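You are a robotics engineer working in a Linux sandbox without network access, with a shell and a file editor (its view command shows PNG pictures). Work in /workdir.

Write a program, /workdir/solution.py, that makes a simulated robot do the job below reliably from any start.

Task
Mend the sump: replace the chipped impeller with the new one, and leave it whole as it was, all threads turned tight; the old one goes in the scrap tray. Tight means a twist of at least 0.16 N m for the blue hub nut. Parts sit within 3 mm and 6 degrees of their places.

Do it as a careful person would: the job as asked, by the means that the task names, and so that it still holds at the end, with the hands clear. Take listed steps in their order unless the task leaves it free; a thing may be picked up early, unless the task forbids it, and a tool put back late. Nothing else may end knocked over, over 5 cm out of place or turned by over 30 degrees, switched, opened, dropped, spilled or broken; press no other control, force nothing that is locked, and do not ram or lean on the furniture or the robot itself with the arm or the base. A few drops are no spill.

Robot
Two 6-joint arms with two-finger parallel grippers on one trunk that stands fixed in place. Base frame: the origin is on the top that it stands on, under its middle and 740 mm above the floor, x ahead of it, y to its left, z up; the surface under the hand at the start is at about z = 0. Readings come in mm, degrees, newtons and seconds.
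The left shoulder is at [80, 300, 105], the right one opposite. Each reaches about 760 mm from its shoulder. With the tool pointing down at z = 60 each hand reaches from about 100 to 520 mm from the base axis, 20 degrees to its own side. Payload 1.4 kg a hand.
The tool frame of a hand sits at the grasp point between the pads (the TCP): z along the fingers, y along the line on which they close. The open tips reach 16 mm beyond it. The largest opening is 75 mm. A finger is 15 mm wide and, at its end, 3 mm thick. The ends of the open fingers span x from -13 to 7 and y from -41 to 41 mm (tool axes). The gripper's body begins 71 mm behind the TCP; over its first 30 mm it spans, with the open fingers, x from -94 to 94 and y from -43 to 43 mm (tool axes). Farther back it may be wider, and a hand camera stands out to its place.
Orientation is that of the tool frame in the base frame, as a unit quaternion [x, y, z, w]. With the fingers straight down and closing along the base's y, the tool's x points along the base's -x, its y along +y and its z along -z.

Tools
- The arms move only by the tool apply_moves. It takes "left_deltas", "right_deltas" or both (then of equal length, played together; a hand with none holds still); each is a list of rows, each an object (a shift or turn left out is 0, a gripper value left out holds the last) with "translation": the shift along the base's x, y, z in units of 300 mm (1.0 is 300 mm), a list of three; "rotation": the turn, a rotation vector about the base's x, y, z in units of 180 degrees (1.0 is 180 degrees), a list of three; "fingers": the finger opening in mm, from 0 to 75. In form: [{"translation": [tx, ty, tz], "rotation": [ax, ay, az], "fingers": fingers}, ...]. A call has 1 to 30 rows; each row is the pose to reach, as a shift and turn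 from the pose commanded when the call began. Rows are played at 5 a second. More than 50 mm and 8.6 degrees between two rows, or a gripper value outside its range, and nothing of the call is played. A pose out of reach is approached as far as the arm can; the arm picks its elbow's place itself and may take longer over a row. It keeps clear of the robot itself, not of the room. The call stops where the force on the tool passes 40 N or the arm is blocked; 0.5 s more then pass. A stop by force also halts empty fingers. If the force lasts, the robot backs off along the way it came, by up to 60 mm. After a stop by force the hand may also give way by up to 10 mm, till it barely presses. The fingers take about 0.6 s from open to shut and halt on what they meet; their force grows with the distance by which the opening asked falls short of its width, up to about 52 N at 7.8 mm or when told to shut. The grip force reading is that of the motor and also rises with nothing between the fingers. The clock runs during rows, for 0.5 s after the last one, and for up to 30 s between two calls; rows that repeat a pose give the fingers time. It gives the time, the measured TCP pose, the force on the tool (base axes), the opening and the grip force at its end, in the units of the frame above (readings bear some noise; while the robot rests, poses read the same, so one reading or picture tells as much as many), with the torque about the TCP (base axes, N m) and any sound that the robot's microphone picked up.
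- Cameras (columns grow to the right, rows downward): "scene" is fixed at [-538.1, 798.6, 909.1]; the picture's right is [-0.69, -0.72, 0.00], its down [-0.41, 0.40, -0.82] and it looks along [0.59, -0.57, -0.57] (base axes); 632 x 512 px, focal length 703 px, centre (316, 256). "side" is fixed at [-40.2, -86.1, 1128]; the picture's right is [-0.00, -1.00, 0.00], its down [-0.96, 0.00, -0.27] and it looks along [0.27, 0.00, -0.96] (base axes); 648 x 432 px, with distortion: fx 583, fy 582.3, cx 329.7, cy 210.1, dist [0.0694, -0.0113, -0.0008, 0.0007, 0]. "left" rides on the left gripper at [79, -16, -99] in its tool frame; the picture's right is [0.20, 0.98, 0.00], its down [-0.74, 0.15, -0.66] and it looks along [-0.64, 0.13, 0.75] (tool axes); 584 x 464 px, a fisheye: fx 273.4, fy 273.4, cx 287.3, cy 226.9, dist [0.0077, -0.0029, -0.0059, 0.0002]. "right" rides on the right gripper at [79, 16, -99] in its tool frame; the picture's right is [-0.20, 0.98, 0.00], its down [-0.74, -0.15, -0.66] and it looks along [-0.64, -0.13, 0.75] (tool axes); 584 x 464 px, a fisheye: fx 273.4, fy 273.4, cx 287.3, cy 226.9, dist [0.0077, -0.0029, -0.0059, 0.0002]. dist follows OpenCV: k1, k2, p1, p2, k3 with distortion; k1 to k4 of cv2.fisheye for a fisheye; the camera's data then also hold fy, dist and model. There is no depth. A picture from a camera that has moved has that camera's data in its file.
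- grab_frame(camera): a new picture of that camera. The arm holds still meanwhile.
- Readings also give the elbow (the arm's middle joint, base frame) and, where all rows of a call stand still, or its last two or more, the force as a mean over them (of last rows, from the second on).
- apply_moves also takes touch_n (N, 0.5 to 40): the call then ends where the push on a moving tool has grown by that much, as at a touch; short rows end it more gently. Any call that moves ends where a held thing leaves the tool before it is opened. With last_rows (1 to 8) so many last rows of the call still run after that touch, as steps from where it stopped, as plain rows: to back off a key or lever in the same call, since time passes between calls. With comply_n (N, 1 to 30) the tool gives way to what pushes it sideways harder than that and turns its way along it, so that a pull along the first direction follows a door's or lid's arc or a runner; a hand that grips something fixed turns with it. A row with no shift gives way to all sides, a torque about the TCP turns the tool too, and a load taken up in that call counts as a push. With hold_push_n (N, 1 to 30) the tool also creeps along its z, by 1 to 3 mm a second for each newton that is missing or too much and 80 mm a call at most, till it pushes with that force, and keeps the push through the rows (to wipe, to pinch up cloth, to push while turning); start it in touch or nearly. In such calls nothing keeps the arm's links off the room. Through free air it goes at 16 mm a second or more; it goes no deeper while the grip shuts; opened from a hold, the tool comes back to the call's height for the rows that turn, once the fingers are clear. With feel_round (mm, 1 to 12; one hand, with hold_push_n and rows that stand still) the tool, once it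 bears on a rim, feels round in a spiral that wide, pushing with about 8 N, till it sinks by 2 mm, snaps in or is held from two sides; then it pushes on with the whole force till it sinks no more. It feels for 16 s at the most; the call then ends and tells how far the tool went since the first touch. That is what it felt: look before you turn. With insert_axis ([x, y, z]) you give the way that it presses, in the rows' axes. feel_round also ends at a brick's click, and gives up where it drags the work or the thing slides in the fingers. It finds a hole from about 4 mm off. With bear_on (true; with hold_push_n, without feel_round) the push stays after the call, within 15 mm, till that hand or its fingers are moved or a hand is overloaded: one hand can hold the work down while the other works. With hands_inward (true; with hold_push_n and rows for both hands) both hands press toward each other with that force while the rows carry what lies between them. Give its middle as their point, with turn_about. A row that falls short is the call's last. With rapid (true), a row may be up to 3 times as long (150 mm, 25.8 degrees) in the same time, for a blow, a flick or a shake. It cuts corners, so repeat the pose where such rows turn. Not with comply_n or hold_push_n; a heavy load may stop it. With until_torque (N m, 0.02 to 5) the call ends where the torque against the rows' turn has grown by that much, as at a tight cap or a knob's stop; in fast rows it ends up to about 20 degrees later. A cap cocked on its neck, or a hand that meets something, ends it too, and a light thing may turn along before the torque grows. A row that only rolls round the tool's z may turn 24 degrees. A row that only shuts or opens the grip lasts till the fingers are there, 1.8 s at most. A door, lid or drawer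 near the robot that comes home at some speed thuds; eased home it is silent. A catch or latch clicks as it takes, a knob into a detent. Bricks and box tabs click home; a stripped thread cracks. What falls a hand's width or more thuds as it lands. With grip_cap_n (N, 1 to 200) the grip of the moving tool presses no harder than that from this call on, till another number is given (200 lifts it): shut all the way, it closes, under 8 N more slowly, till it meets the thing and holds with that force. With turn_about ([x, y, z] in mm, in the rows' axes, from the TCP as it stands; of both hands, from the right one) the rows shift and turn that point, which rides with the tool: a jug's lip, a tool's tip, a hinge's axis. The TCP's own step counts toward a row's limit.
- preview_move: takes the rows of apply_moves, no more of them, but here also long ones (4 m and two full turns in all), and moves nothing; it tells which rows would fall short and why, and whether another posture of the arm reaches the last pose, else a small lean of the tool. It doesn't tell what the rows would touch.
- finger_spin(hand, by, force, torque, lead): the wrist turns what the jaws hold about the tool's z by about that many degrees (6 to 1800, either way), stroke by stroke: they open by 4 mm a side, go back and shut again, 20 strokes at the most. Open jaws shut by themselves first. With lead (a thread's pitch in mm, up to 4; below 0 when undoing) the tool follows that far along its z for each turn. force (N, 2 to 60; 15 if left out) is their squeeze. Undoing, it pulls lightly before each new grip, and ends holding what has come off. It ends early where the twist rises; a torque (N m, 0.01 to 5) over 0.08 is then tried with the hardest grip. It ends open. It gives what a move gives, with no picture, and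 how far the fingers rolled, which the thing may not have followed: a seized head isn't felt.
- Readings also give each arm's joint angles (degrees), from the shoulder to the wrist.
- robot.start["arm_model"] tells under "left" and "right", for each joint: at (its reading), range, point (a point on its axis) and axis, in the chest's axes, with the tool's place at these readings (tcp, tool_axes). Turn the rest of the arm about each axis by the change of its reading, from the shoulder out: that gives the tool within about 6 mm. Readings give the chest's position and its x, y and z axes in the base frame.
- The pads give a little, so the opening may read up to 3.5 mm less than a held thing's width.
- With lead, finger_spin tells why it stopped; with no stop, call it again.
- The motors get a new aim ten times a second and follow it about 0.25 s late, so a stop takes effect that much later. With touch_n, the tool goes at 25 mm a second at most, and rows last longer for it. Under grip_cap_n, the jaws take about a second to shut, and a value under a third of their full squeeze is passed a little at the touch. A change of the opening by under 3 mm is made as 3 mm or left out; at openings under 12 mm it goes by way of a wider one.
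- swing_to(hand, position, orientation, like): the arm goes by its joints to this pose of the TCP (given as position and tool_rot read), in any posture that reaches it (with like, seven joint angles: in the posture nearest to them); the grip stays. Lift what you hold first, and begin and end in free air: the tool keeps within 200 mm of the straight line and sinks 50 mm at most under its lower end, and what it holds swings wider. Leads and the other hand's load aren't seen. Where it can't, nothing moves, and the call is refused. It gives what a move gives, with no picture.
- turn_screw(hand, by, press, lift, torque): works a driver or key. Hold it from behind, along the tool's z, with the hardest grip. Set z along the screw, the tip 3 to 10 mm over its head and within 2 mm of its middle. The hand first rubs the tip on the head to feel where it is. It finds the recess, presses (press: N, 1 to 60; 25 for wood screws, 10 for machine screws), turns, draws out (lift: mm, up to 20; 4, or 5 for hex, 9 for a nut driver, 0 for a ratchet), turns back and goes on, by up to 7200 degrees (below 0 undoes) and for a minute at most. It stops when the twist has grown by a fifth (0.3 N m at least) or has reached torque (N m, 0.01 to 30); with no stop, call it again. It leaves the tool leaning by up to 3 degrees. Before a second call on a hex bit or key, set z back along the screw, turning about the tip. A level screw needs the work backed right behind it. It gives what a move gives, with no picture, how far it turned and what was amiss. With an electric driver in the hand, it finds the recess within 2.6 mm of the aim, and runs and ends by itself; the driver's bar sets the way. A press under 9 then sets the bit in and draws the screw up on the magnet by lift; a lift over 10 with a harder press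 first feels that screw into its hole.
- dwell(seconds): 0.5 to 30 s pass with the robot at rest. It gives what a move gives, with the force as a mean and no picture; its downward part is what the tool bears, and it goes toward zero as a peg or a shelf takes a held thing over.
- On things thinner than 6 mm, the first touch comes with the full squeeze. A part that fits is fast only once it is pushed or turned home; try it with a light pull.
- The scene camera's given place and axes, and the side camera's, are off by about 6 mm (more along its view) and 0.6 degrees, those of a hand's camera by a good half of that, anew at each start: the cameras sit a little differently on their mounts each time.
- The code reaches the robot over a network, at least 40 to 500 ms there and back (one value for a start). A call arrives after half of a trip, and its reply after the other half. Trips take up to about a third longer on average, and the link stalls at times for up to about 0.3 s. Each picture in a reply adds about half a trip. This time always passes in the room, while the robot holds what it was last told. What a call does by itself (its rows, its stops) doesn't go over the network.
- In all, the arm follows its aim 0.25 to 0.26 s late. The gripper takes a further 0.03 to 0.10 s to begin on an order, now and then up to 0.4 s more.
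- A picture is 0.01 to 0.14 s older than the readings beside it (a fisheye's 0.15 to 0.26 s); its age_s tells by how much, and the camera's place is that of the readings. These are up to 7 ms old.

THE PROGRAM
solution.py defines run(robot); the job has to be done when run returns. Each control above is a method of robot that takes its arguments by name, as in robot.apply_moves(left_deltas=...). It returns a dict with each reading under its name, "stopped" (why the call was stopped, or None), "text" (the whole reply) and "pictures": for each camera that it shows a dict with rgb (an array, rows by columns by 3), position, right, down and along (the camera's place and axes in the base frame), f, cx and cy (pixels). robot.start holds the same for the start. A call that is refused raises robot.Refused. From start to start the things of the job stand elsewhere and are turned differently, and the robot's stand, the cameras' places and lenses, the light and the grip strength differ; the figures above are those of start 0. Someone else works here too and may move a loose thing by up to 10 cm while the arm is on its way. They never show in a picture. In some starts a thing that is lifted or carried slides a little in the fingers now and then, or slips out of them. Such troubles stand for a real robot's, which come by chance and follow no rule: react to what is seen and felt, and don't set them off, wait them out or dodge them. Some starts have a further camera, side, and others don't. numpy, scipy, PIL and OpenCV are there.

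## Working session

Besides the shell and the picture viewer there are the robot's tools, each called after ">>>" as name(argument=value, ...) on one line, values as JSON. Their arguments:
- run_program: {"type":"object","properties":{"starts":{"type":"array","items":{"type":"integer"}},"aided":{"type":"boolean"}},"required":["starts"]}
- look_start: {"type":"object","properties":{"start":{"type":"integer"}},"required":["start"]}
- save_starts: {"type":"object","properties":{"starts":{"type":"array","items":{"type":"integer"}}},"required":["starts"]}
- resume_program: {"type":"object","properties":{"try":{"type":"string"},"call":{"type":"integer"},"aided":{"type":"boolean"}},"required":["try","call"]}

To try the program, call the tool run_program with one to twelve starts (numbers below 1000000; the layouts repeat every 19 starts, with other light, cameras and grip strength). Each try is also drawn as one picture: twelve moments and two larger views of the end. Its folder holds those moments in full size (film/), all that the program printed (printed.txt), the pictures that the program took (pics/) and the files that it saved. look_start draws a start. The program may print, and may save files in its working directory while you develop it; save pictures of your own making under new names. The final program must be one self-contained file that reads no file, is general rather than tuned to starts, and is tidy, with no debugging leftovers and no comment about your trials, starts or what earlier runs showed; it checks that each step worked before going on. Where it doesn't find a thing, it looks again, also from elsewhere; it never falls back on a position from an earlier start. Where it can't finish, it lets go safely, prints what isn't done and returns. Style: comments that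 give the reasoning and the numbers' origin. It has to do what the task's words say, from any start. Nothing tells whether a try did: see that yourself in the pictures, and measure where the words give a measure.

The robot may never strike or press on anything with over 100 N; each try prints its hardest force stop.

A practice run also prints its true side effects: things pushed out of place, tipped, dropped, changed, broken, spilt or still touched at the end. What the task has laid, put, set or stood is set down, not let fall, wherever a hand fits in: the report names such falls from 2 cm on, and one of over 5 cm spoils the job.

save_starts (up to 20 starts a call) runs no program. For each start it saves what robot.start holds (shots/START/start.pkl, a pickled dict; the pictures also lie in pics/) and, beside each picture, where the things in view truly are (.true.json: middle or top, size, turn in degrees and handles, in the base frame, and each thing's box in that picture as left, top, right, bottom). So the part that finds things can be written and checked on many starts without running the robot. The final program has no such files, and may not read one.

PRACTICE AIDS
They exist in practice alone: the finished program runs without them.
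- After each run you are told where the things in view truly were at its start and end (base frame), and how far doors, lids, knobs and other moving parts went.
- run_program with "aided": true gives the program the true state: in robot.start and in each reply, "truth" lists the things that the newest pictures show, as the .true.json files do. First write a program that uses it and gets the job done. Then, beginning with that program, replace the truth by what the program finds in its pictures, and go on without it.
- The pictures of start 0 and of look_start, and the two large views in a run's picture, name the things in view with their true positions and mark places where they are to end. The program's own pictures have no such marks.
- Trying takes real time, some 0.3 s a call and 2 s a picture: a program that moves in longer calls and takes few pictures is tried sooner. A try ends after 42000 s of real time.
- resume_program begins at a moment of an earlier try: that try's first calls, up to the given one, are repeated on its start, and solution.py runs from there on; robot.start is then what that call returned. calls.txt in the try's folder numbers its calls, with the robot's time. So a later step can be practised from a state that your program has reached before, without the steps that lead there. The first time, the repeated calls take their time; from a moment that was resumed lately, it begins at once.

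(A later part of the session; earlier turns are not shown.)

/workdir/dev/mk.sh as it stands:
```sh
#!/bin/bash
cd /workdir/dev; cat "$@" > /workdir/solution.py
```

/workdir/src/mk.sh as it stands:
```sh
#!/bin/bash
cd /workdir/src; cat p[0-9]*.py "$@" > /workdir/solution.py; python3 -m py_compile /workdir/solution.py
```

```bash
cd /workdir/src; tar czf ../dev/bak/src_039.tgz *.py mk.sh; cat p3_shapes.py p4_bench.py
```

```text
# ---------------------------------------------------------------------------------------------
# The things of the job and the hand, as measured in close pictures
# ---------------------------------------------------------------------------------------------

def nut_shape(eye):
    return [(drum(17.1, 0, 16.1, BLUE, 48, eye), [rings((17, 0), (17, 17), (14, 20))])]


BLADE = [(24, 15.3), (61, 18.5), (142, 10.1)]  # along the spray arm, and its half width there
BLADE_Z = 1.7, 12.7
NOZZLES = np.array([[40.5, 5], [66.5, -6], [92.6, 5]])


def spray_arm_shape(eye):
    edges, solids = [], []
    for end in (-1, 1):
        for (x0, y0), (x1, y1) in zip(BLADE, BLADE[1:]):
            for side in (-1, 1):
                z = BLADE_Z[0] if side * eye[1] > y0 else BLADE_Z[1]
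                edges.append(line((end * x0, side * y0, z), (end * x1, side * y1, z),
                                  (0, side, 0), SLATE, (x1 - x0) // 6))
            solids.append(np.array([[end * x, side * y, z] for x, y in ((x0 - 6, y0), (x1 + 8, y1))
                                    for side in (-1, 1) for z in BLADE_Z], float))
        edges.append(line((end * 150, -5, BLADE_Z[1]), (end * 150, 5, BLADE_Z[1]),
                          (end, 0, 0), SLATE, 4))
        # The nozzles' bores show against any ground, but only from near and from above.
        edges += [arc(1.15, 16.3, DARK, 8, nozzle) for nozzle in end * NOZZLES
                  if eye[2] < 200 and np.hypot(*(eye[:2] - nozzle)) < 0.6 * eye[2]]
    far = bearing_of(eye) + 180  # the far wall of the hub's hole lies in shade
    hole = arc(11.7, 18.8, DARK, 10, first=far - 70, last=far + 70)
    return [(hole, [rings((21, 0), (21, 20))]), (np.vstack(edges), solids)]


def screen_shape(eye):
    return [(arc(11.6, 21.5, DARK, 16), [rings((19, 3), (19, 22))]),
            (arc(82, 2.8, WHITE, 90), [rings((82, 0), (82, 2.8))])]


def screen_spin(view, pose, mask):
    """By how much the screen has spun from a pose in the camera's frame, up to 15 degrees.

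    Its rings have 60, 60, 72, 72 ... 132 holes, which line up every 30 degrees like a vernier.
    """
    holes = np.vstack([heading(np.linspace(0, 360, 60 + ring // 2 * 12, endpoint=False))
                       * (31.1 + 3.64 * ring) + (0, 0, 2.8) for ring in range(13)])
    turns = np.arange(-15, 15, 0.25)
    pixels = view.pixels(np.array([placed(turned(pose, turn), holes) for turn in turns]))
    in_sight = (sample(mask, pixels) == 0).all(0)
    return turns[sample(view.image, pixels)[:, in_sight].sum((1, 2)).argmin()]


def impeller_shape(tone):
    def shape(eye):
        return [(arc(7.9, 20, tone, 16), [rings((8, 2), (8, 21))]),
                (drum(24.2, 0, 0.8, tone, 48, eye), [rings((24, 0), (24, 10))])]
    return shape


def tray_shape(eye):
    edges = []
    for out, reach, half in ((1, 0, 0), 60, 38), ((0, 1, 0), 50, 48):
        for out in np.array(out), -np.array(out):
            # Of a wall that is seen from outside the foot shows, of the others the top.
            middle = (reach - 1.5) * out if eye @ out > reach else reach * out + (0, 0, 23.5)
            along = half * np.cross(out, (0, 0, 1))
            edges.append(line(middle - along, middle + along, out, RED, 16))
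    return [(np.vstack(edges), [lattice([-60, 60], [-50, 50], [0, 25])])]


class Part:
    """A loose part. Its frame lies in the middle of its underside."""

    def __init__(self, name, shape, colour, seat, hub, grip_height, radius, core=(0, 0)):
        self.name, self.shape, self.colour, self.seat = name, shape, colour, seat
        self.hub = hub  # its width between the pads
        self.grip_height = grip_height  # of the pads' middle over its underside
        # Its footprint is all within the radius of a core with these half sides.
        self.radius, self.core = radius, np.array(core)
        self.round, self.reach = not any(core), radius + max(core)
        self.wide = self.reach > 50  # only then do its slant and turn show well
        self.solids = [solid for _, solids in shape(np.array([0, 1, 300])) for solid in solids]
        self.hulls = [ConvexHull(solid) for solid in self.solids]
        self.corners = np.vstack(self.solids)
        self.spine = lattice(np.linspace(-core[0], core[0], 1 + core[0] // 6), [0], [0])
        rim = rings((radius, 0), (radius * 2 / 3, 0), (radius / 3, 0))
        self.underside = np.vstack([point + rim[::1 if self.round else 6] for point in self.spine])
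        self.pose = seat  # where it was last seen
        self.state = 'seated'  # or 'held', 'loose', 'fallen' (any way up), 'scrapped', 'lost'
        self.hunt = None  # the search that found it where it fell

    @property
    def at_rest(self):
        return self.state in ('seated', 'loose', 'fallen')

    @property
    def aboard(self):
        """Whether it lies on or in the sump, in its seat or not."""
        return self.at_rest and on_sump(self.pose)

    def distance(self, points, pose):
        """How far points are from its footprint when it has this pose."""
        beyond = np.maximum(np.abs(placed(inverse(pose), points)[..., :2]) - self.core, 0)
        return np.linalg.norm(beyond, axis=-1) - self.radius

    def touches(self, points):
        """Whether any of these points, in its own frame, is within 2 mm of it."""
        return any((points @ hull.equations[:, :3].T + hull.equations[:, 3]).max(1).min() < 2
                   for hull in self.hulls)

    def grip(self, tilt):
        """Its pose in the frame of a tool that holds it by the hub, with this tilt."""
        return frame(PADS) @ inverse(pointing((0, 0, self.grip_height), 0, tilt))


RIM_RADIUS, RIM_TOP = 88.6, 77  # the tub's black rim
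POST_RADIUS, POST_TOP = 11, 115  # the post that carries the screen and the spray arm
STUD_RADIUS, STUD_TOP = 6, 127  # the nut's stud on top of it
SHAFT, SHAFT_TOP = (0, -46), 59  # the impeller's shaft


def on_sump(pose):
    return pose[2, 3] > 30 and np.hypot(*pose[:2, 3]) < RIM_RADIUS


def post_solids(foot):
    return [rings((POST_RADIUS, min(foot, POST_TOP)), (POST_RADIUS, POST_TOP)),
            rings((STUD_RADIUS, POST_TOP), (STUD_RADIUS, STUD_TOP))]


TUB = rings((90, 76), (89, 58), (75, 20))


def sump_layers(eye, closed):
    """The bolted-down sump: its post, the rim with the screen in it or not, the blue plate."""
    rim = [tube(85.8, 74, 5.7, 1, 90, eye),
           arc(82, 74.8, BRIGHT, 90) if closed else tube(85.8, 74, 5.7, -1, 90, eye)]
    plate = []
    for out, along in zip(heading(np.arange(0, 360, 90)), heading(np.arange(90, 450, 90))):
        middle = 100 * out + (0, 0, 0.7 if eye @ out > 100 else 3.5)
        plate.append(line(middle - 96 * along, middle + 96 * along, out, BLUE, 30))
        plate.append(drum(4.3, 3.5, 7.2, BRIGHT, 8, eye, 87.4 * (out + along)[:2]))
    return [(NO_EDGES, post_solids(72 if closed else 45)),
            (np.vstack(rim), [TUB]), (np.vstack(plate), [])]


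PADS = np.array([0, 0, 9.0])  # the middle of the stretch of the pads that meets a hub


def finger_edges(opening):
    """Straight stretches of the fingers' outline: back, outer side (two) and tip."""
    stretches = [((-45.3, 2.0, -30), (-9.8, -0.2, 9), (0, -1, 0), 14),
                 ((6.4, 7.6, -12), (6.4, 3.5, 11), (0, 1, 0), 8),
                 ((6.3, 24.2, -52), (6.7, 13.1, -26), (0, 1, 0), 8),
                 ((6.3, 0.7, 14.6), (7.0, 2.3, 13.9), (1, 0, 1), 2)]
    pad = np.array([0, opening / 2, 0])
    return np.vstack([line((start + pad) * side, (end + pad) * side, outward * side, DARK, count)
                      for side in np.array([[1, 1, 1], [1, -1, 1]])
                      for start, end, outward, count in stretches])


def hand_solids(opening):
    """The fingers, each in three pieces, and the part of the gripper's body that is in sight."""
    slices = [(14.5, -8, 3), (-12, -29, 8), (-26, -42, 13), (-52, -62, 25), (-71, -62, 25)]
    solids = [np.array([[x, side * (opening / 2 + y), z] for z, back, thick in pair
                        for x, y in ((back, 0), (back, 3), (6.5, thick), (6.5, 0))])
              for side in (-1, 1) for pair in zip(slices, slices[1:])]
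    return solids + [lattice([-94, -40, 12], np.linspace(-50, 50, 5), [-62, -140])]


def hand_points(opening):
    """Points all over the fingers, the face of the gripper's body, the camera and the wrist."""
    share = np.linspace(0, 1, 5)[:, None, None]
    fingers = [(share * piece[:4] + (1 - share) * piece[4:]).reshape(-1, 3)
               for piece in hand_solids(opening)[:-1]]
    middles = [(points + np.roll(points, 1, 0)) / 2 for points in fingers]
    body = [lattice(np.linspace(-94, 100, 12), [-43, 0, 43], [-71]),
            lattice([-94, 0, 100], [-48, 48], [-105]),
            lattice([-90, 0], [-45, 45], [-150, -200, -250])]
    return np.vstack(fingers + middles + body)


def camera_mount(name):
    """Where a hand's camera is meant to sit, in the tool's frame (from the robot's data)."""
    side = 1 if name == 'left' else -1
    u, _, v = np.linalg.svd([[0.203 * side, -0.7385, -0.643],
                             [0.979, 0.1535 * side, 0.133 * side],
                             [0, -0.6567, 0.754]])
    return frame((79.1, -16.2 * side, -99), u @ v)


# ---------------------------------------------------------------------------------------------
# The bench: where things are, and where there is room
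# ---------------------------------------------------------------------------------------------

CELL = 3
MAP_X, MAP_Y = np.arange(-420, 391, CELL), np.arange(-600, 601, CELL)
MAP = lattice(MAP_X, MAP_Y, [0.0]).reshape(len(MAP_X), len(MAP_Y), 3)
CLUTTER_TOP = 45  # the other jobs' things that lie about are lower than this
LEAFLET_TOP = 265


def cells(points):
    """The map's rows and columns under these points."""
    return tuple(np.clip(np.int32(np.round((points[..., k] - axis[0]) / CELL)), 0, len(axis) - 1)
                 for k, axis in enumerate((MAP_X, MAP_Y)))


def steepness(view, points):
    """The sine of the angle under which the camera looks down on points."""
    rays = view.eye[:3, 3] - points
    return rays[..., 2] / np.linalg.norm(rays, axis=-1)


def spread_out(view, mask, height):
    """The pixels that show the map's cells at some height, and which cells are in good sight."""
    points = MAP + (0, 0, height)
    pixels = view.pixels(placed(inverse(view.eye), points))
    return pixels, (steepness(view, points) > 0.4) & (sample(mask, pixels) == 0)


def wood_in(views):
    """The table's colour: the median of all that lies about the sump, which is mostly bare."""
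    about = (np.abs(MAP - (-60, 0, 0)) < (170, 280, 1)).all(-1) & (np.abs(MAP).max(-1) > 120)
    spreads = [(view.image, *spread_out(view, view.mask, 0)) for view in views]
    return np.median(np.vstack([sample(image, pixels)[seen & about]
                                for image, pixels, seen in spreads]), 0) + 4


def colour_map(view, mask, height):
    """For each colour the map's cells that show it; under 'any' all that are in sight."""
    pixels, seen = spread_out(view, mask, height)
    warmth, tint, light = np.moveaxis(sample(view.shades, pixels), -1, 0)
    # White has a warmth of -0.22, the greys -0.4, the nut's blue -2 and brown +0.45.
    grey = seen & (warmth < -0.11) & (warmth > -1.1) & (np.abs(tint) < 0.15)
    beige = seen & (warmth > -0.11) & (warmth < 0.2) & (np.abs(tint) < 0.1)
    return {'any': seen,
            'wood': beige & (light > -0.8),
            'white': grey & (light > -0.9),
            'slate': grey & (light < -0.3),
            'blue': seen & (warmth < -1.3),
            'brown': seen & (warmth > 0.25) & (tint > -0.2) & (light < -0.3),
            'red': seen & (warmth > 0.3) & (tint < -0.35)}


def likely_poses(part, maps, allowed):
    """The three poses in which the part's footprint has most of its colour, and wood around."""
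    coloured, wooden, seen = (np.float32(np.sum([colours[key] for colours in maps], 0))
                              for key in (part.colour, 'wood', 'any'))
    layers = coloured / np.maximum(seen, 1), np.minimum(wooden, 1), np.minimum(seen, 1)
    reach = int((part.reach + 24) / CELL)
    span = np.arange(-reach, reach + 1) * CELL
    patch = lattice(span, span, [0]).reshape(len(span), len(span), 3)
    yaws = [0] if part.round else np.arange(0, 180, 5)

    def share(layer, zone):
        return cv2.filter2D(layer, -1, np.float32(zone / zone.sum()), borderType=0)

    merits = []
    for yaw in yaws:
        distance = part.distance(patch, upright((0, 0, 0), yaw))
        inside, border = distance < -2, (distance > 6) & (distance < 20)
        # What is out of sight counts half.
        merits.append(share(layers[0] + (1 - layers[2]) / 2, inside)
                      * share(layers[1] + (1 - layers[2]) / 2, border) * allowed)
    merit, turned = np.max(merits, 0), np.argmax(merits, 0)
    for _ in range(3):
        peak = np.unravel_index(merit.argmax(), merit.shape)
        if merit[peak] > 0.3:
            yield upright(MAP[peak], yaws[turned[peak]])
        merit[np.linalg.norm(MAP - MAP[peak], axis=-1) < 30] = 0


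class Bench:
    """The robot's newest readings, and all that is known of the things before it."""

    def __init__(self, robot):
        self.robot, self.reply = robot, robot.start
        # At these grip heights the fingertips, 5.5 mm further down, stay 4 mm or more over the
        # spray arm under the nut, the screen's disc and an impeller's vanes.
        self.nut = Part('hub nut', nut_shape, 'blue', upright((0, 0, 115)), 33, 12, 17)
        self.arm = Part('spray arm', spray_arm_shape, 'slate', upright((0, 0, 94), -90),
                        41.3, 11, 18, core=(132, 0))
        self.screen = Part('filter screen', screen_shape, 'white', upright((0, 0, 72)), 37, 14, 82)
        on_shaft = upright((*SHAFT, 47))
        self.old = Part('chipped impeller', impeller_shape(BROWN), 'brown', on_shaft, 14.8, 17, 24)
        self.new = Part('new impeller', impeller_shape(WHITE), 'white', on_shaft, 14.8, 17, 24)
        self.tray = Part('scrap tray', tray_shape, 'red', np.eye(4), 0, 0, 8, core=(52, 42))
        self.new.state = self.tray.state = 'lost'
        self.stack = [self.nut, self.arm, self.screen]
        self.parts = self.stack + [self.old, self.new, self.tray]
        self.bare = np.ones(MAP.shape[:2], bool)  # the cells with nothing unknown on them
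        self.clutter = np.full(MAP.shape[:2], 1e3)  # the distance to the nearest other cell
        self.far_edge = np.full(len(MAP_Y), 1e3)

    def call(self, control, **arguments):
        self.reply = getattr(self.robot, control)(**arguments)
        return self.reply

    def heard(self, sound):
        return any(row.startswith('heard') and sound in row
                   for row in self.reply['text'].splitlines())

    def shape(self, eye):
        """The sump as it stands now. Parts that have play only hide things."""
        hiding = [placed(part.pose, solid) for part in self.stack for solid in part.solids
                  if part.aboard and part.pose[2, 3] > RIM_TOP]
        return [(NO_EDGES, hiding)] + sump_layers(eye, closed=self.screen.aboard)

    def hidden(self, view, but=None):
        """The view's mask with the sump and the known parts drawn in, but for one of them."""
        solids = [solid for _, solids in sump_layers(view.eye[:3, 3], True) for solid in solids]
        solids += [placed(part.pose, solid) for part in self.parts for solid in part.solids
                   if part is not but and part.at_rest]
        return view.covered(view.mask, solids, inverse(view.eye))

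    def hidden_over(self, view, part, height):
        """The view's mask with all that stands over a part at this height."""
        solids = [] if height > POST_TOP - 10 else post_solids(height + 20)
        solids += [TUB] if height < 30 else []
        solids += [placed(other.pose, solid) for other in self.stack for solid in other.solids
                   if other is not part and other.aboard and other.pose[2, 3] > max(height, RIM_TOP)]
        return view.covered(view.mask, solids, inverse(view.eye))

    def inspect(self, part, view):
        """Fits a part that lies on or in the sump, near its last pose; None if it is not there."""
        pivot = part.pose[:3, 3]
        mask = self.hidden_over(view, part, pivot[2])
        slant = 2 if part.wide else 0.3
        spread = [1, 1, 3, slant, slant, 0.01 if part.round else 3]
        matches = []
        for turn in [0] if part.round else range(-90, 90, 6):  # the spray arm spins freely
            match = Match(view, view.eye, part.shape, turned(part.pose, turn), mask)
            match.seek(lattice([0], [0], np.arange(-4, 13), [0], [0],
                               [0] if part.round else np.arange(-3, 3.1, 0.5)), pivot, 2)
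            matches.append(match.fit(spread, pivot))
        best = max(matches, key=lambda match: match.count)
        # The screen's holes can mislead that search, so the seat itself is always tried, too.
        for pose in best.pose, part.pose:
            match = Match(view, view.eye, part.shape, upright(part.seat[:3, 3], yaw_of(pose)), mask)
            best = max(best, match.fit(spread, pivot), key=lambda match: match.count)
        return best.pose if best.share > 0.5 and best.count >= 15 else None

    def find(self, part, views, within=1e3):
        """Looks for a part on the table, that far around its last place; True if it is found."""
        masks = [self.hidden(view, part) for view in views]
        maps = [colour_map(view, mask, 8) for view, mask in zip(views, masks)]
        allowed = np.linalg.norm((MAP - part.pose[:3, 3])[..., :2], axis=-1) < within
        ways = np.arange(-15, 16, 3)
        turns = (0, 90) if part is self.tray else (0,)  # the tray is almost square
        spread = [5, 5, 2.5, 0.4, 0.4, 0.01 if part.round else 5]
        matches = []
        guesses = likely_poses(part, maps, allowed & (MAP[..., 0] < self.far_edge))
        for guess in itertools.chain([part.pose] * (part.state == 'loose'), guesses):
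            for view, mask, colours in zip(views, masks, maps):
                for turn in turns if colours['any'][cells(guess[:3, 3])] or len(views) == 1 else []:
                    match = Match(view, view.eye, part.shape, turned(guess, turn), mask)
                    match.seek(lattice(ways, ways), guess[:3, 3], 3)
                    matches.append(match.fit(spread, match.pose[:3, 3], (7, 5, 3, 2, 2)))
            if any(match.good for match in matches):
                best = max(matches, key=lambda match: match.count * match.share)
                # Looks tell a round part's turn not at all and the others' only by half turns.
                turn = wrapped(2 * (yaw_of(best.pose) - yaw_of(part.pose))) / 2
                yaw = yaw_of(part.pose) + (0 if part.round else turn)
                part.pose, part.state = upright(best.pose[:3, 3], yaw), 'loose'
                self.mark(part.distance(MAP, part.pose) < 12, True)  # it is no longer unknown
                return True
        return False

    def in_tray(self, view):
        """Whether a view shows the tray's floor red, with a third or more of a brown disc on it."""
        colours = colour_map(view, view.mask, 12)
        floor = self.tray.distance(MAP, self.tray.pose) < -7
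        brown, red, seen = (colours[key][floor].sum() for key in ('brown', 'red', 'any'))
        return brown > np.pi * (self.old.radius / CELL) ** 2 / 3 and brown + red > 0.6 * seen

    def chart(self, views, untouched):
        """Maps the bare table: what looks like wood and hangs together.

        Seen aslant, a white wall in the shade passes for wood, so only the steeper views count.
        """
        maps = [colour_map(view, self.hidden(view), 0) for view in views]
        steep = np.array([steepness(view, MAP) * colours['any']
                          for view, colours in zip(views, maps)])
        wooden = np.array([colours['wood'] for colours in maps])
        bare = np.uint8((wooden & (steep > steep.max(0) - 0.1)).any(0))
        bare = cv2.morphologyEx(cv2.medianBlur(bare, 3), cv2.MORPH_OPEN, np.ones((5, 5)))
        patches = cv2.connectedComponents(bare)[1]
        bare = patches == np.bincount(patches[patches > 0]).argmax()
        if untouched:
            # Beyond the sump, what covers more table than the tray could is a standing leaflet.
            depth = 165 // CELL
            covered = minimum_filter1d(~bare, depth, axis=0, origin=-(depth // 2), mode='nearest')
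            edge = np.where(covered & (MAP[..., 0] > 110), MAP[..., 0], MAP_X[-1]).min(0)
            self.far_edge = minimum_filter1d(edge, 21)  # 30 mm longer at each end, to be safe
        self.bare = bare & (np.abs(MAP[..., 1]) < 550)  # what lies on it must be wholly on the map
        self.mark(np.abs(MAP).max(-1) < 112, True)  # the sump is reckoned with by its shape

    def mark(self, zone, bare):
        self.bare[zone] = bare
        self.clutter = CELL * cv2.distanceTransform(np.uint8(self.bare), cv2.DIST_L2, 5)

    def is_free(self, part, pose, view):
        """Whether a new view shows the part's place bare. What lies there is put on the map."""
        colours = colour_map(view, self.hidden(view), 0)
        taken = cv2.erode(np.uint8(colours['any'] & ~colours['wood']), np.ones((3, 3))) > 0
        distance = part.distance(MAP, pose)
        if (taken & (distance < 0)).sum() < 4:
            return True
        self.mark(taken & (distance < 50), False)
        return False

    def room(self, points, without=()):
        """How far each point is from the things on the bench (but for the table itself)."""
        x, y, z = np.moveaxis(points, -1, 0)
        out = np.hypot(x, y)
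        rows, columns = cells(points)
        # Each thing is given by the distance from its footprint and by its height.
        things = [(self.clutter[rows, columns], CLUTTER_TOP),
                  (np.maximum(np.abs(x), np.abs(y)) - 100, 7),  # the plate with its bolts
                  (out - RIM_RADIUS, 46), (np.abs(out - 85) - 4, RIM_TOP),  # the tub
                  (np.hypot(x, y + SHAFT[1]) - 21, 68),  # the debris cup
                  (out - POST_RADIUS, POST_TOP), (out - STUD_RADIUS, STUD_TOP)]
        for part in self.parts:
            if part.at_rest and part not in without:
                corners = placed(part.pose, part.corners)
                level = upright(corners.mean(0), bearing_of(part.pose[:3, 0]))
                aside, top = part.distance(points, level), corners[:, 2].max()
                if part is self.tray:  # its floor and its walls
                    things += [(aside, 4), (np.abs(aside + 5) - 5, top)]
                elif part is self.screen and part.state != 'fallen':  # its disc and its hub
                    things += [(aside, top - 19), (aside + 63, top)]
                else:
                    things.append((aside, top + 2))
        # A leaflet leans back by 20 degrees; it gets 10 mm more, as its place is roughly known.
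        things.append(((self.far_edge[columns] - 10 - x) * 0.94 + z * 0.34, LEAFLET_TOP + 10))
        return np.min([np.maximum(aside, z - top) for aside, top in things], 0)
```

```bash
cd /workdir/src; cat p4x_fallen.py p6_plan.py
```

```text
# ---------------------------------------------------------------------------------------------
# Finding a part that has fallen: it may lie any way up, and on top of other things
# ---------------------------------------------------------------------------------------------

# Each part's warmth, tint and light beside the wood and the tone of its edges, the height of its
# body's middle, and the bores (centre, radius, side) that tell its top from its underside.
Looks = namedtuple('Looks', 'shade tone middle bores')
LOOKS = {'hub nut': Looks((-1.45, -0.1, -0.65), BLUE, 10, [((0, 0, 0), 6.2, -1)]),
         'spray arm': Looks((-0.43, -0.05, -0.6), SLATE, 8,
                            [((*nozzle, 16.3), 1.15, 1) for nozzle in (*NOZZLES, *-NOZZLES)]),
         'filter screen': Looks((-0.37, -0.04, -0.2), WHITE, 2, [((0, 0, 21.5), 11.6, 1)]),
         'chipped impeller': Looks((0.4, 0.06, -0.9), BROWN, 6, [((0, 0, 0), 3.2, -1)]),
         'new impeller': Looks((-0.26, -0.03, 0), WHITE, 6, [((0, 0, 0), 3.2, -1)])}

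Lie = namedtuple('Lie', 'merit share pose matches')


def silhouette(hulls, eye, tone):
    """The outline of a thing that is made of convex hulls, from any side."""
    edges = []
    for hull in hulls:
        facing, lines = hull.equations @ (*eye, 1) > 0, []
        for face, corner in zip(*np.nonzero(facing[:, None] & ~facing[hull.neighbors])):
            start, end = hull.points[np.delete(hull.simplices[face], corner)]
            outward = hull.equations[[face, hull.neighbors[face, corner]], :3].sum(0)
            lines.append(line(start, end, outward, tone, 1 + int(np.linalg.norm(end - start) / 4)))
        lines = np.vstack(lines)
        for other in set(hulls) - {hull}:
            # A ray misses a hull if it has left one face's plane before it enters the last.
            rate = (lines[:, :3] - eye) @ other.equations[:, :3].T + 1e-9
            reach = (1 - other.equations @ (*eye, 1)) / rate
            lines = lines[np.where(rate < 0, reach, -9).max(1) > np.where(rate > 0, reach, 9).min(1)]
        edges.append(lines)
    return edges


class Hunt:
    """The search for one part in several views: first by its colour, then by its edges."""

    def __init__(self, bench, part, views):
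        self.bench, self.part, self.views = bench, part, views
        self.looks = LOOKS[part.name]
        self.middle = frame((0, 0, self.looks.middle))
        self.random = np.random.default_rng(0)

    def shape(self, eye):
        edges = silhouette(self.part.hulls, eye, self.looks.tone)
        edges += [arc(radius, centre[2], DARK, 16 if radius > 3 else 6, centre[:2])
                  for centre, radius, side in self.looks.bores
                  if side * (eye - centre)[2] > 0.3 * np.linalg.norm(eye - centre)]
        return [(np.vstack(edges), [])]

    def likeness(self, view):
        """For each pixel, how much it is like the part, and whether it is in sight."""
        # Shade and sheen change the light most, and the warmth of a strong colour by an eighth.
        spread = 0.05 + abs(self.looks.shade[0]) / 8, 0.08, 0.35
        like = np.exp(-0.5 * np.square((view.shades - self.looks.shade) / spread).sum(2))
        return np.float32(np.dstack([like * (view.mask == 0), view.mask == 0]))

    def glimpses(self, reach):
        """Poses of the part's middle, that far around its last place, where its colour shows."""
        part, random = self.part, self.random
        layers = [self.likeness(view) for view in self.views]
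        cloud = random.uniform(-1, 1, (5000, 3)) * (*(part.core + part.radius + 14), 0)
        distance = part.distance(cloud, np.eye(4))
        cloud = np.vstack([cloud[distance < -4][:30], cloud[(distance > 4) & (distance < 14)][:30]])

        def axes(tried):
            return Rotation.from_euler('yz', tried[..., 3:], degrees=True).as_matrix()

        def merit(tried):
            points = cloud @ axes(tried).transpose(0, 2, 1) + tried[:, None, :3]
            found = sum(sample(layer, view.pixels(placed(inverse(view.eye), points)))
                        for view, layer in zip(self.views, layers))
            like, seen = found.reshape(-1, 2, 30, 2).sum(2).T
            inside, border = (like + 10) / (seen + 30)  # what is out of sight counts a third
            # The leaflet is full of pictures of the parts.
            return inside * (1 - border) * (tried[:, 0] < self.bench.far_edge[cells(tried)[1]] + 30)

        # A try is a place, a pitch and a yaw. The best of many random ones are bred for a while.
        low, high = (np.r_[part.pose[:2, 3] + side * reach, 72 + side * 67, side * 40 * part.wide,
                           side * 180] for side in (-1, 1))
        tried = random.uniform(low, high, (20000, 5))
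        tried = tried[np.argsort(-merit(tried))[:200]]
        for pace in np.geomspace(20, 2, 12):
            changes = random.normal(0, pace, (11, *tried.shape)) * (1, 1, 1.5, 1, 0.5)
            brood = np.clip([tried, *tried + changes], low, high)
            merits = merit(brood.reshape(-1, 5)).reshape(12, -1)
            tried, merits = brood[merits.argmax(0), range(len(tried))], merits.max(0)
        for _ in range(5):
            best = tried[merits.argmax()]
            if merits.max() > 0.3:
                yield frame(best[:3], axes(best))
            merits[np.linalg.norm(tried[:, :2] - best[:2], axis=1) < 30] = 0

    def fit(self, pose, masks):
        """Fits the part's pose to all views together."""
        def sights():
            return [Match(view, view.eye, self.shape, pose, mask)
                    for view, mask in zip(self.views, masks)]

        for scale in 1, 0.6, 0.3:
            pivot = (pose @ self.middle)[:3, 3]
            steps = self.random.normal(0, scale, (200, 6)) * (8, 8, 10, 5, 5, 3)
            steps[:, 3:] *= self.part.wide
            steps[0] = 0
            merits = sum(match.merits(steps, pivot, 3) for match in sights())
            pose = stepped(pose, steps[merits.argmax()], pivot)
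        for shift, turn, windows in (5, 10, (6, 4, 3)), (3, 6, (4, 2)), (1.5, 1, (2, 2)):
            spread, middle = np.repeat([shift, turn], 3), pose @ self.middle
            matches = [match.fit(spread, middle[:3, 3], windows) for match in sights()]
            prior = np.diag(1.0 / spread ** 2)
            normal, pull = prior.copy(), np.zeros(6)
            for match in matches:
                if match.count > 8:
                    normal += match.weight
                    pull += (match.weight + prior) @ step(middle, match.pose @ self.middle)
            pose = stepped(pose, np.linalg.solve(normal, pull), middle[:3, 3])
        count = sum(match.count for match in matches)
        share = count / (1 + sum(match.count / match.share for match in matches if match.count))
        return Lie(count * share, share, pose, matches)

    def lie(self, glimpse):
        """The best fit of the part about a pose of its middle, whichever way up."""
        if not self.part.round:
            slants = lattice(np.arange(0, 360, 30), [0])
        elif self.part.wide:  # the screen is too flat and wide to turn over
            slants = lattice([-12, 0, 12], [-12, 0, 12])
        else:
            slants = [heading(way) * slant for slant in range(0, 181, 30) for way in np.linspace(
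                0, 360, 1 + int(11 * np.sin(np.radians(slant))), endpoint=False)]
        masks = [self.bench.hidden_over(view, self.part, glimpse[2, 3]) for view in self.views]
        return max((self.fit(glimpse @ frame(axes=spin(*slant)) @ inverse(self.middle), masks)
                    for slant in slants), key=lambda lie: lie.merit)

    def guesses(self, reach):
        """The likeliest lies that far around the part's last place, the best first."""
        return sorted(map(self.lie, self.glimpses(reach)), key=lambda lie: -lie.merit)

    def confirm(self, pose):
        """Fits the part anew near a pose, and takes that down; True if it is there."""
        part, lie = self.part, self.lie(pose @ self.middle)
        if found := lie.share > 0.55 and lie.merit > 30:
            part.pose, part.state, part.hunt = lie.pose, 'fallen', self
        return found

    def update(self, view):
        """Adds a close view. That one tells best where the part lies as its hand sees it."""
        self.views = self.views[-3:] + [view]
        lie = self.lie(self.part.pose @ self.middle)
        match, pivot = lie.matches[-1], (lie.pose @ self.middle)[:3, 3]
        match.seek(lattice(*[np.arange(-8, 9, 2)] * 2), pivot, 2)
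        self.part.pose = match.fit([3, 3, 1.5, 2, 2, 2], pivot).pose
        return match.share > 0.5 and match.count >= 15


# ---------------------------------------------------------------------------------------------
# Planning: which hand takes a part how, and where the parts wait
# ---------------------------------------------------------------------------------------------

STROKE = 120  # the nut's turn between two grips: half of what the wrist can roll
TILTS = range(-9, 28, 3)  # beyond these the fingertips would scrape what lies under a hub
MARGIN = 5  # by so much a hand strays from its course
TRIES = 100  # a search ends when the robot has refused so many ways
Carry = namedtuple('Carry', 'hand grip goal')  # grip: the part's pose in the tool's frame
Pinch = namedtuple('Pinch', 'hand grip width')


def about(pose, margin):
    """The poses that a hand may take as it goes down to a pose."""
    asides = margin * heading(np.arange(0, 360, 90))
    return [frame(aside) @ raised(pose, -margin) for aside in [np.zeros(3), *asides]]


class Planner:
    def __init__(self, bench, hands):
        self.bench, self.hands = bench, hands
        self.berths = {}  # where the parts of the stack are to wait

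    def lift_from(self, part, pose):
        """How far a part has to rise straight before it may move sideways."""
        foot = min(pose[2, 3], placed(pose, part.solids[0])[:, 2].min())  # of its hub
        if not on_sump(pose):
            return max(30 - foot, 0)
        return max((STUD_TOP if part in self.bench.stack else RIM_TOP) + 6 - foot, 0)

    def turns(self, hand, part, pose, grip):
        """The turns about a part's axis at which the hand can hold it so, each with its cost."""
        bench = self.bench
        # Whatever sits over a part is off while that part is handled.
        gone = bench.parts[:min(bench.parts.index(part), 3)]
        gone = [other for other in gone if other.state == 'seated'] + [part]
        gone += [bench.tray] if part is bench.old else []
        screwed = part is bench.nut and on_sump(pose) and pose[2, 3] > POST_TOP - 3
        points, lift = hand_points(part.hub + GAP), self.lift_from(part, pose)
        found = {}
        for turn in range(0, 360, 15 if part.round else 180):
            tool = turned(pose, turn) @ inverse(grip)
            roll = wrapped(yaw_of(tool) - hand.polar(tool[:3, 3])[0] - screwed * STROKE / 2)
            room = bench.room(placed(tool, points), gone).min() if abs(roll) < 110 else 0
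            stroke = [turned(pose, turn - back) @ inverse(grip)
                      for back in (np.linspace(0, STROKE, 5) if screwed else [0])]
            if room > 2 and all(hand.joints_for(raised(tool, height)) is not None
                                for height in (lift, 0) for tool in stroke):
                found[turn] = abs(roll) / 30 + max(10 - room, 0)
                # The camera sits along the tool's x; from beyond the post it cannot see the shaft.
                found[turn] += 8 * max(tool[1, 0], 0) * (part is bench.new and on_sump(pose))
        return found

    def offers(self, hand, goals):
        """The goals within a hand's range, dearer the farther they are from its best reach."""
        return [(cost + abs(out - 300) / 40, goal) for cost, goal in goals
                if 120 < (out := hand.polar(goal[:3, 3])[1]) < 540]

    def hover(self, part, grip):
        """The tool's pose from which a part is seen and then taken."""
        tool = part.pose @ inverse(grip)
        return raised(tool, 165 - tool[2, 3] if part.aboard else 65)

    def ways(self, part, goals, takes):
        """Ways to take a part to the goals as far as reach and room go, roughly the best first."""
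        offers = [(cost + 0.6 * abs(tilt), goal, tilt, hand) for hand in self.hands
                  for cost, goal in self.offers(hand, goals) for tilt in TILTS]
        offers = (offer for offer in sorted(offers, key=lambda offer: offer[0])
                  if takes(offer[3], offer[2]))
        found, count = [], itertools.count()
        for cost, goal, tilt, hand in itertools.islice(offers, 1000 if part.round else 10000):
            while found and found[0][0] < cost + 3:
                yield heapq.heappop(found)[2:]
            # The screen and the spray arm are to end turned as they were.
            strict = goal is part.seat and part.wide
            for last, put in self.turns(hand, part, goal, part.grip(tilt)).items():
                for first, take in takes(hand, tilt).items():
                    total = cost + take + put + strict * abs(wrapped(last - first)) / 3
                    heapq.heappush(found, (total, next(count), hand, tilt, first, goal, last))
        yield from (way[2:] for way in sorted(found))

    def carry(self, part, goals, margin=MARGIN):
        """The best way to take a part to one of the goals, given as (cost, pose); or None."""
        @functools.cache
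        def takes(hand, tilt):
            return self.turns(hand, part, part.pose, part.grip(tilt))

        approaches, refused = {}, set()
        for hand, tilt, first, goal, last in self.ways(part, goals, takes):
            way = Carry(hand, turned(part.grip(tilt), -first), turned(goal, last - first))
            take, put = (hand, tilt, first), (hand, tilt, id(goal), last)
            if take not in approaches:
                approaches[take] = hand.route(hand.pose, self.hover(part, way.grip))
                if not hand.allows(approaches[take], *about(part.pose @ inverse(way.grip), margin)):
                    del takes(hand, tilt)[first]
            if first in takes(hand, tilt) and put not in refused:
                if self.leads(part, part.pose, way, approaches[take], margin):
                    return way
                refused.add(put)
            if len(refused) == TRIES:
                break
        return None

    def leads(self, part, start, way, approach=(), margin=MARGIN):
        """Whether the hand, after its approach, gets from a part's pose start to the way's goal."""
        tops = [raised(pose, self.lift_from(part, pose)) @ inverse(way.grip)
                for pose in (start, way.goal)]
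        route = way.hand.route(*tops, part, way.grip)
        return way.hand.allows(route and [*approach, *route],
                               *about(way.goal @ inverse(way.grip), margin))

    def grips(self, part):
        """All the ways for the pads to meet a part: their width apart and the part's pose."""
        sides = [spin(z=turn) for turn in range(0, 360, 15 if part.round else 180)]
        holds = [(part.hub, part.grip_height, sides, (0, 4))]
        if part in (self.bench.old, self.bench.new):  # by the disc's rim
            holds.append((46.5, 4, sides, (0, 4)))
        if part is self.bench.arm:  # by the faces of its hub, short of the hole
            holds.append((19.3, 10, (spin(x=-90), spin(x=90)), (14,)))
        for width, height, lines, shorts in holds:
            for axes, short, tilt in itertools.product(lines, shorts, range(0, 360, 6)):
                hold = frame((0, 0, height), axes @ spin(y=tilt))
                yield width, frame(PADS + (0, 0, short)) @ inverse(hold)

    def pinch(self, part):
        """The grip on a fallen part from which it is best set upright; None if there is none."""
        offers, lift = [], self.lift_from(part, part.pose)
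        for width, grip in self.grips(part):
            tool = part.pose @ inverse(grip)
            if (lean := 180 - slant_of(tool)) > 60:
                continue
            points = hand_points(width + GAP)
            if part.touches(placed(inverse(grip), points)):
                continue
            way_in = placed(tool, np.vstack([points - (0, 0, back) for back in (0, 30, 60)]))
            room = min(self.bench.room(way_in, [part]).min(), way_in[:, 2].min())
            for hand in self.hands if room > 2.5 else []:
                bearing, out = hand.polar(tool[:3, 3])
                cost = ((180 - slant_of(grip)) / 4 + lean / 10 + max(8 - room, 0)
                        + abs(wrapped(yaw_of(tool) - bearing)) / 40 + abs(out - 300) / 60)
                offers.append((cost, tool, Pinch(hand, grip, width)))
        offers = ((tool, way) for _, tool, way in sorted(offers, key=lambda offer: offer[0])
                  if all(way.hand.joints_for(raised(tool, up)) is not None for up in (lift, 0)))
        for tool, way in itertools.islice(offers, TRIES):
            hand = way.hand
            if hand.allows(hand.route(hand.pose, tool @ frame((0, 0, -60))), tool):
                return way
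        return None

    def lies(self, hand):
        """The poses, from upright on, in which a hand can bring its part down to a level top."""
        part, points = hand.held, hand_points(hand.width)
        # A round part turns over about the closing line, the spray arm about its length.
        axis = hand.in_hand[1, :3] if part.round else np.array([1, 0, 0])
        for slant in sorted(range(-125, 126, 5), key=abs):
            lie = frame(axes=spin(*axis * slant))
            foot, gap = (placed(pose, points)[:, 2].min() for pose, points in (
                (lie, part.corners), (lie @ inverse(hand.in_hand), points)))
            if gap > foot - 4:
                yield raised(lie, max(-foot, 2 - gap))

    def drop_off(self, hand):
        """A pose on the table for the part in a hand, as upright as the hand can lean."""
        part = hand.held
        offers = sorted(self.offers(hand, self.places_for(part)), key=lambda offer: offer[0])
        for lie in itertools.islice(self.lies(hand), 4):
            grip = hand.in_hand @ inverse(lie)
            ways = (Carry(hand, hand.in_hand, turned(place, turn) @ lie) for _, place in offers[:400]
                    for turns in [self.turns(hand, part, place, grip)]
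                    for turn in sorted(turns, key=turns.get)[:2])
            for way in itertools.islice(ways, TRIES):
                if self.leads(part, hand.held_pose, way):
                    return way.goal
        raise GiveUp(f'there is no room on the table for the {part.name}')

    def places_for(self, part):
        """Poses on the bare table with their costs: roomy ones near the sump are best."""
        bench = self.bench
        table = MAP[::5, ::5].reshape(-1, 3)
        table = table[self.hands[0].from_robot(table) > 100]  # so far the hand sticks out
        room = np.min([bench.room(MAP, [other for other in bench.parts if other.aboard])]
                      + [other.distance(MAP, pose) for other, pose in self.berths.items()
                         if other is not part and other.aboard], 0)
        out = np.linalg.norm(table, axis=1)
        # The nut waits till the spray arm is back on, and a push of 10 cm is not to take it under.
        unhandy = out / 60 + (part is bench.nut) * np.maximum(bench.arm.reach + 120 - out, 0) / 15
        places = []
        for yaw in [0] if part.round else range(0, 180, 15):
            spines = table[:, None] + part.spine @ spin(z=yaw).T
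            spare = room[cells(spines)].min(1) - part.radius
            costs = np.maximum(30 - spare, 0) / 2 + unhandy
            places += [(cost, upright(place, yaw))
                       for cost, place in zip(costs[spare > 6], table[spare > 6])]
        return places

    def find_berths(self):
        """Gives each part that is still on the post a place to wait, the big ones first."""
        bench = self.bench
        for order in (bench.arm, bench.screen, bench.nut), (bench.screen, bench.arm, bench.nut):
            self.berths = {}
            for part in order:
                if part.state == 'seated':
                    way = self.carry(part, self.places_for(part))
                    if way is None:
                        break
                    self.berths[part] = way.goal
            else:
                return
        raise GiveUp('there is no room on the table for the parts')
```

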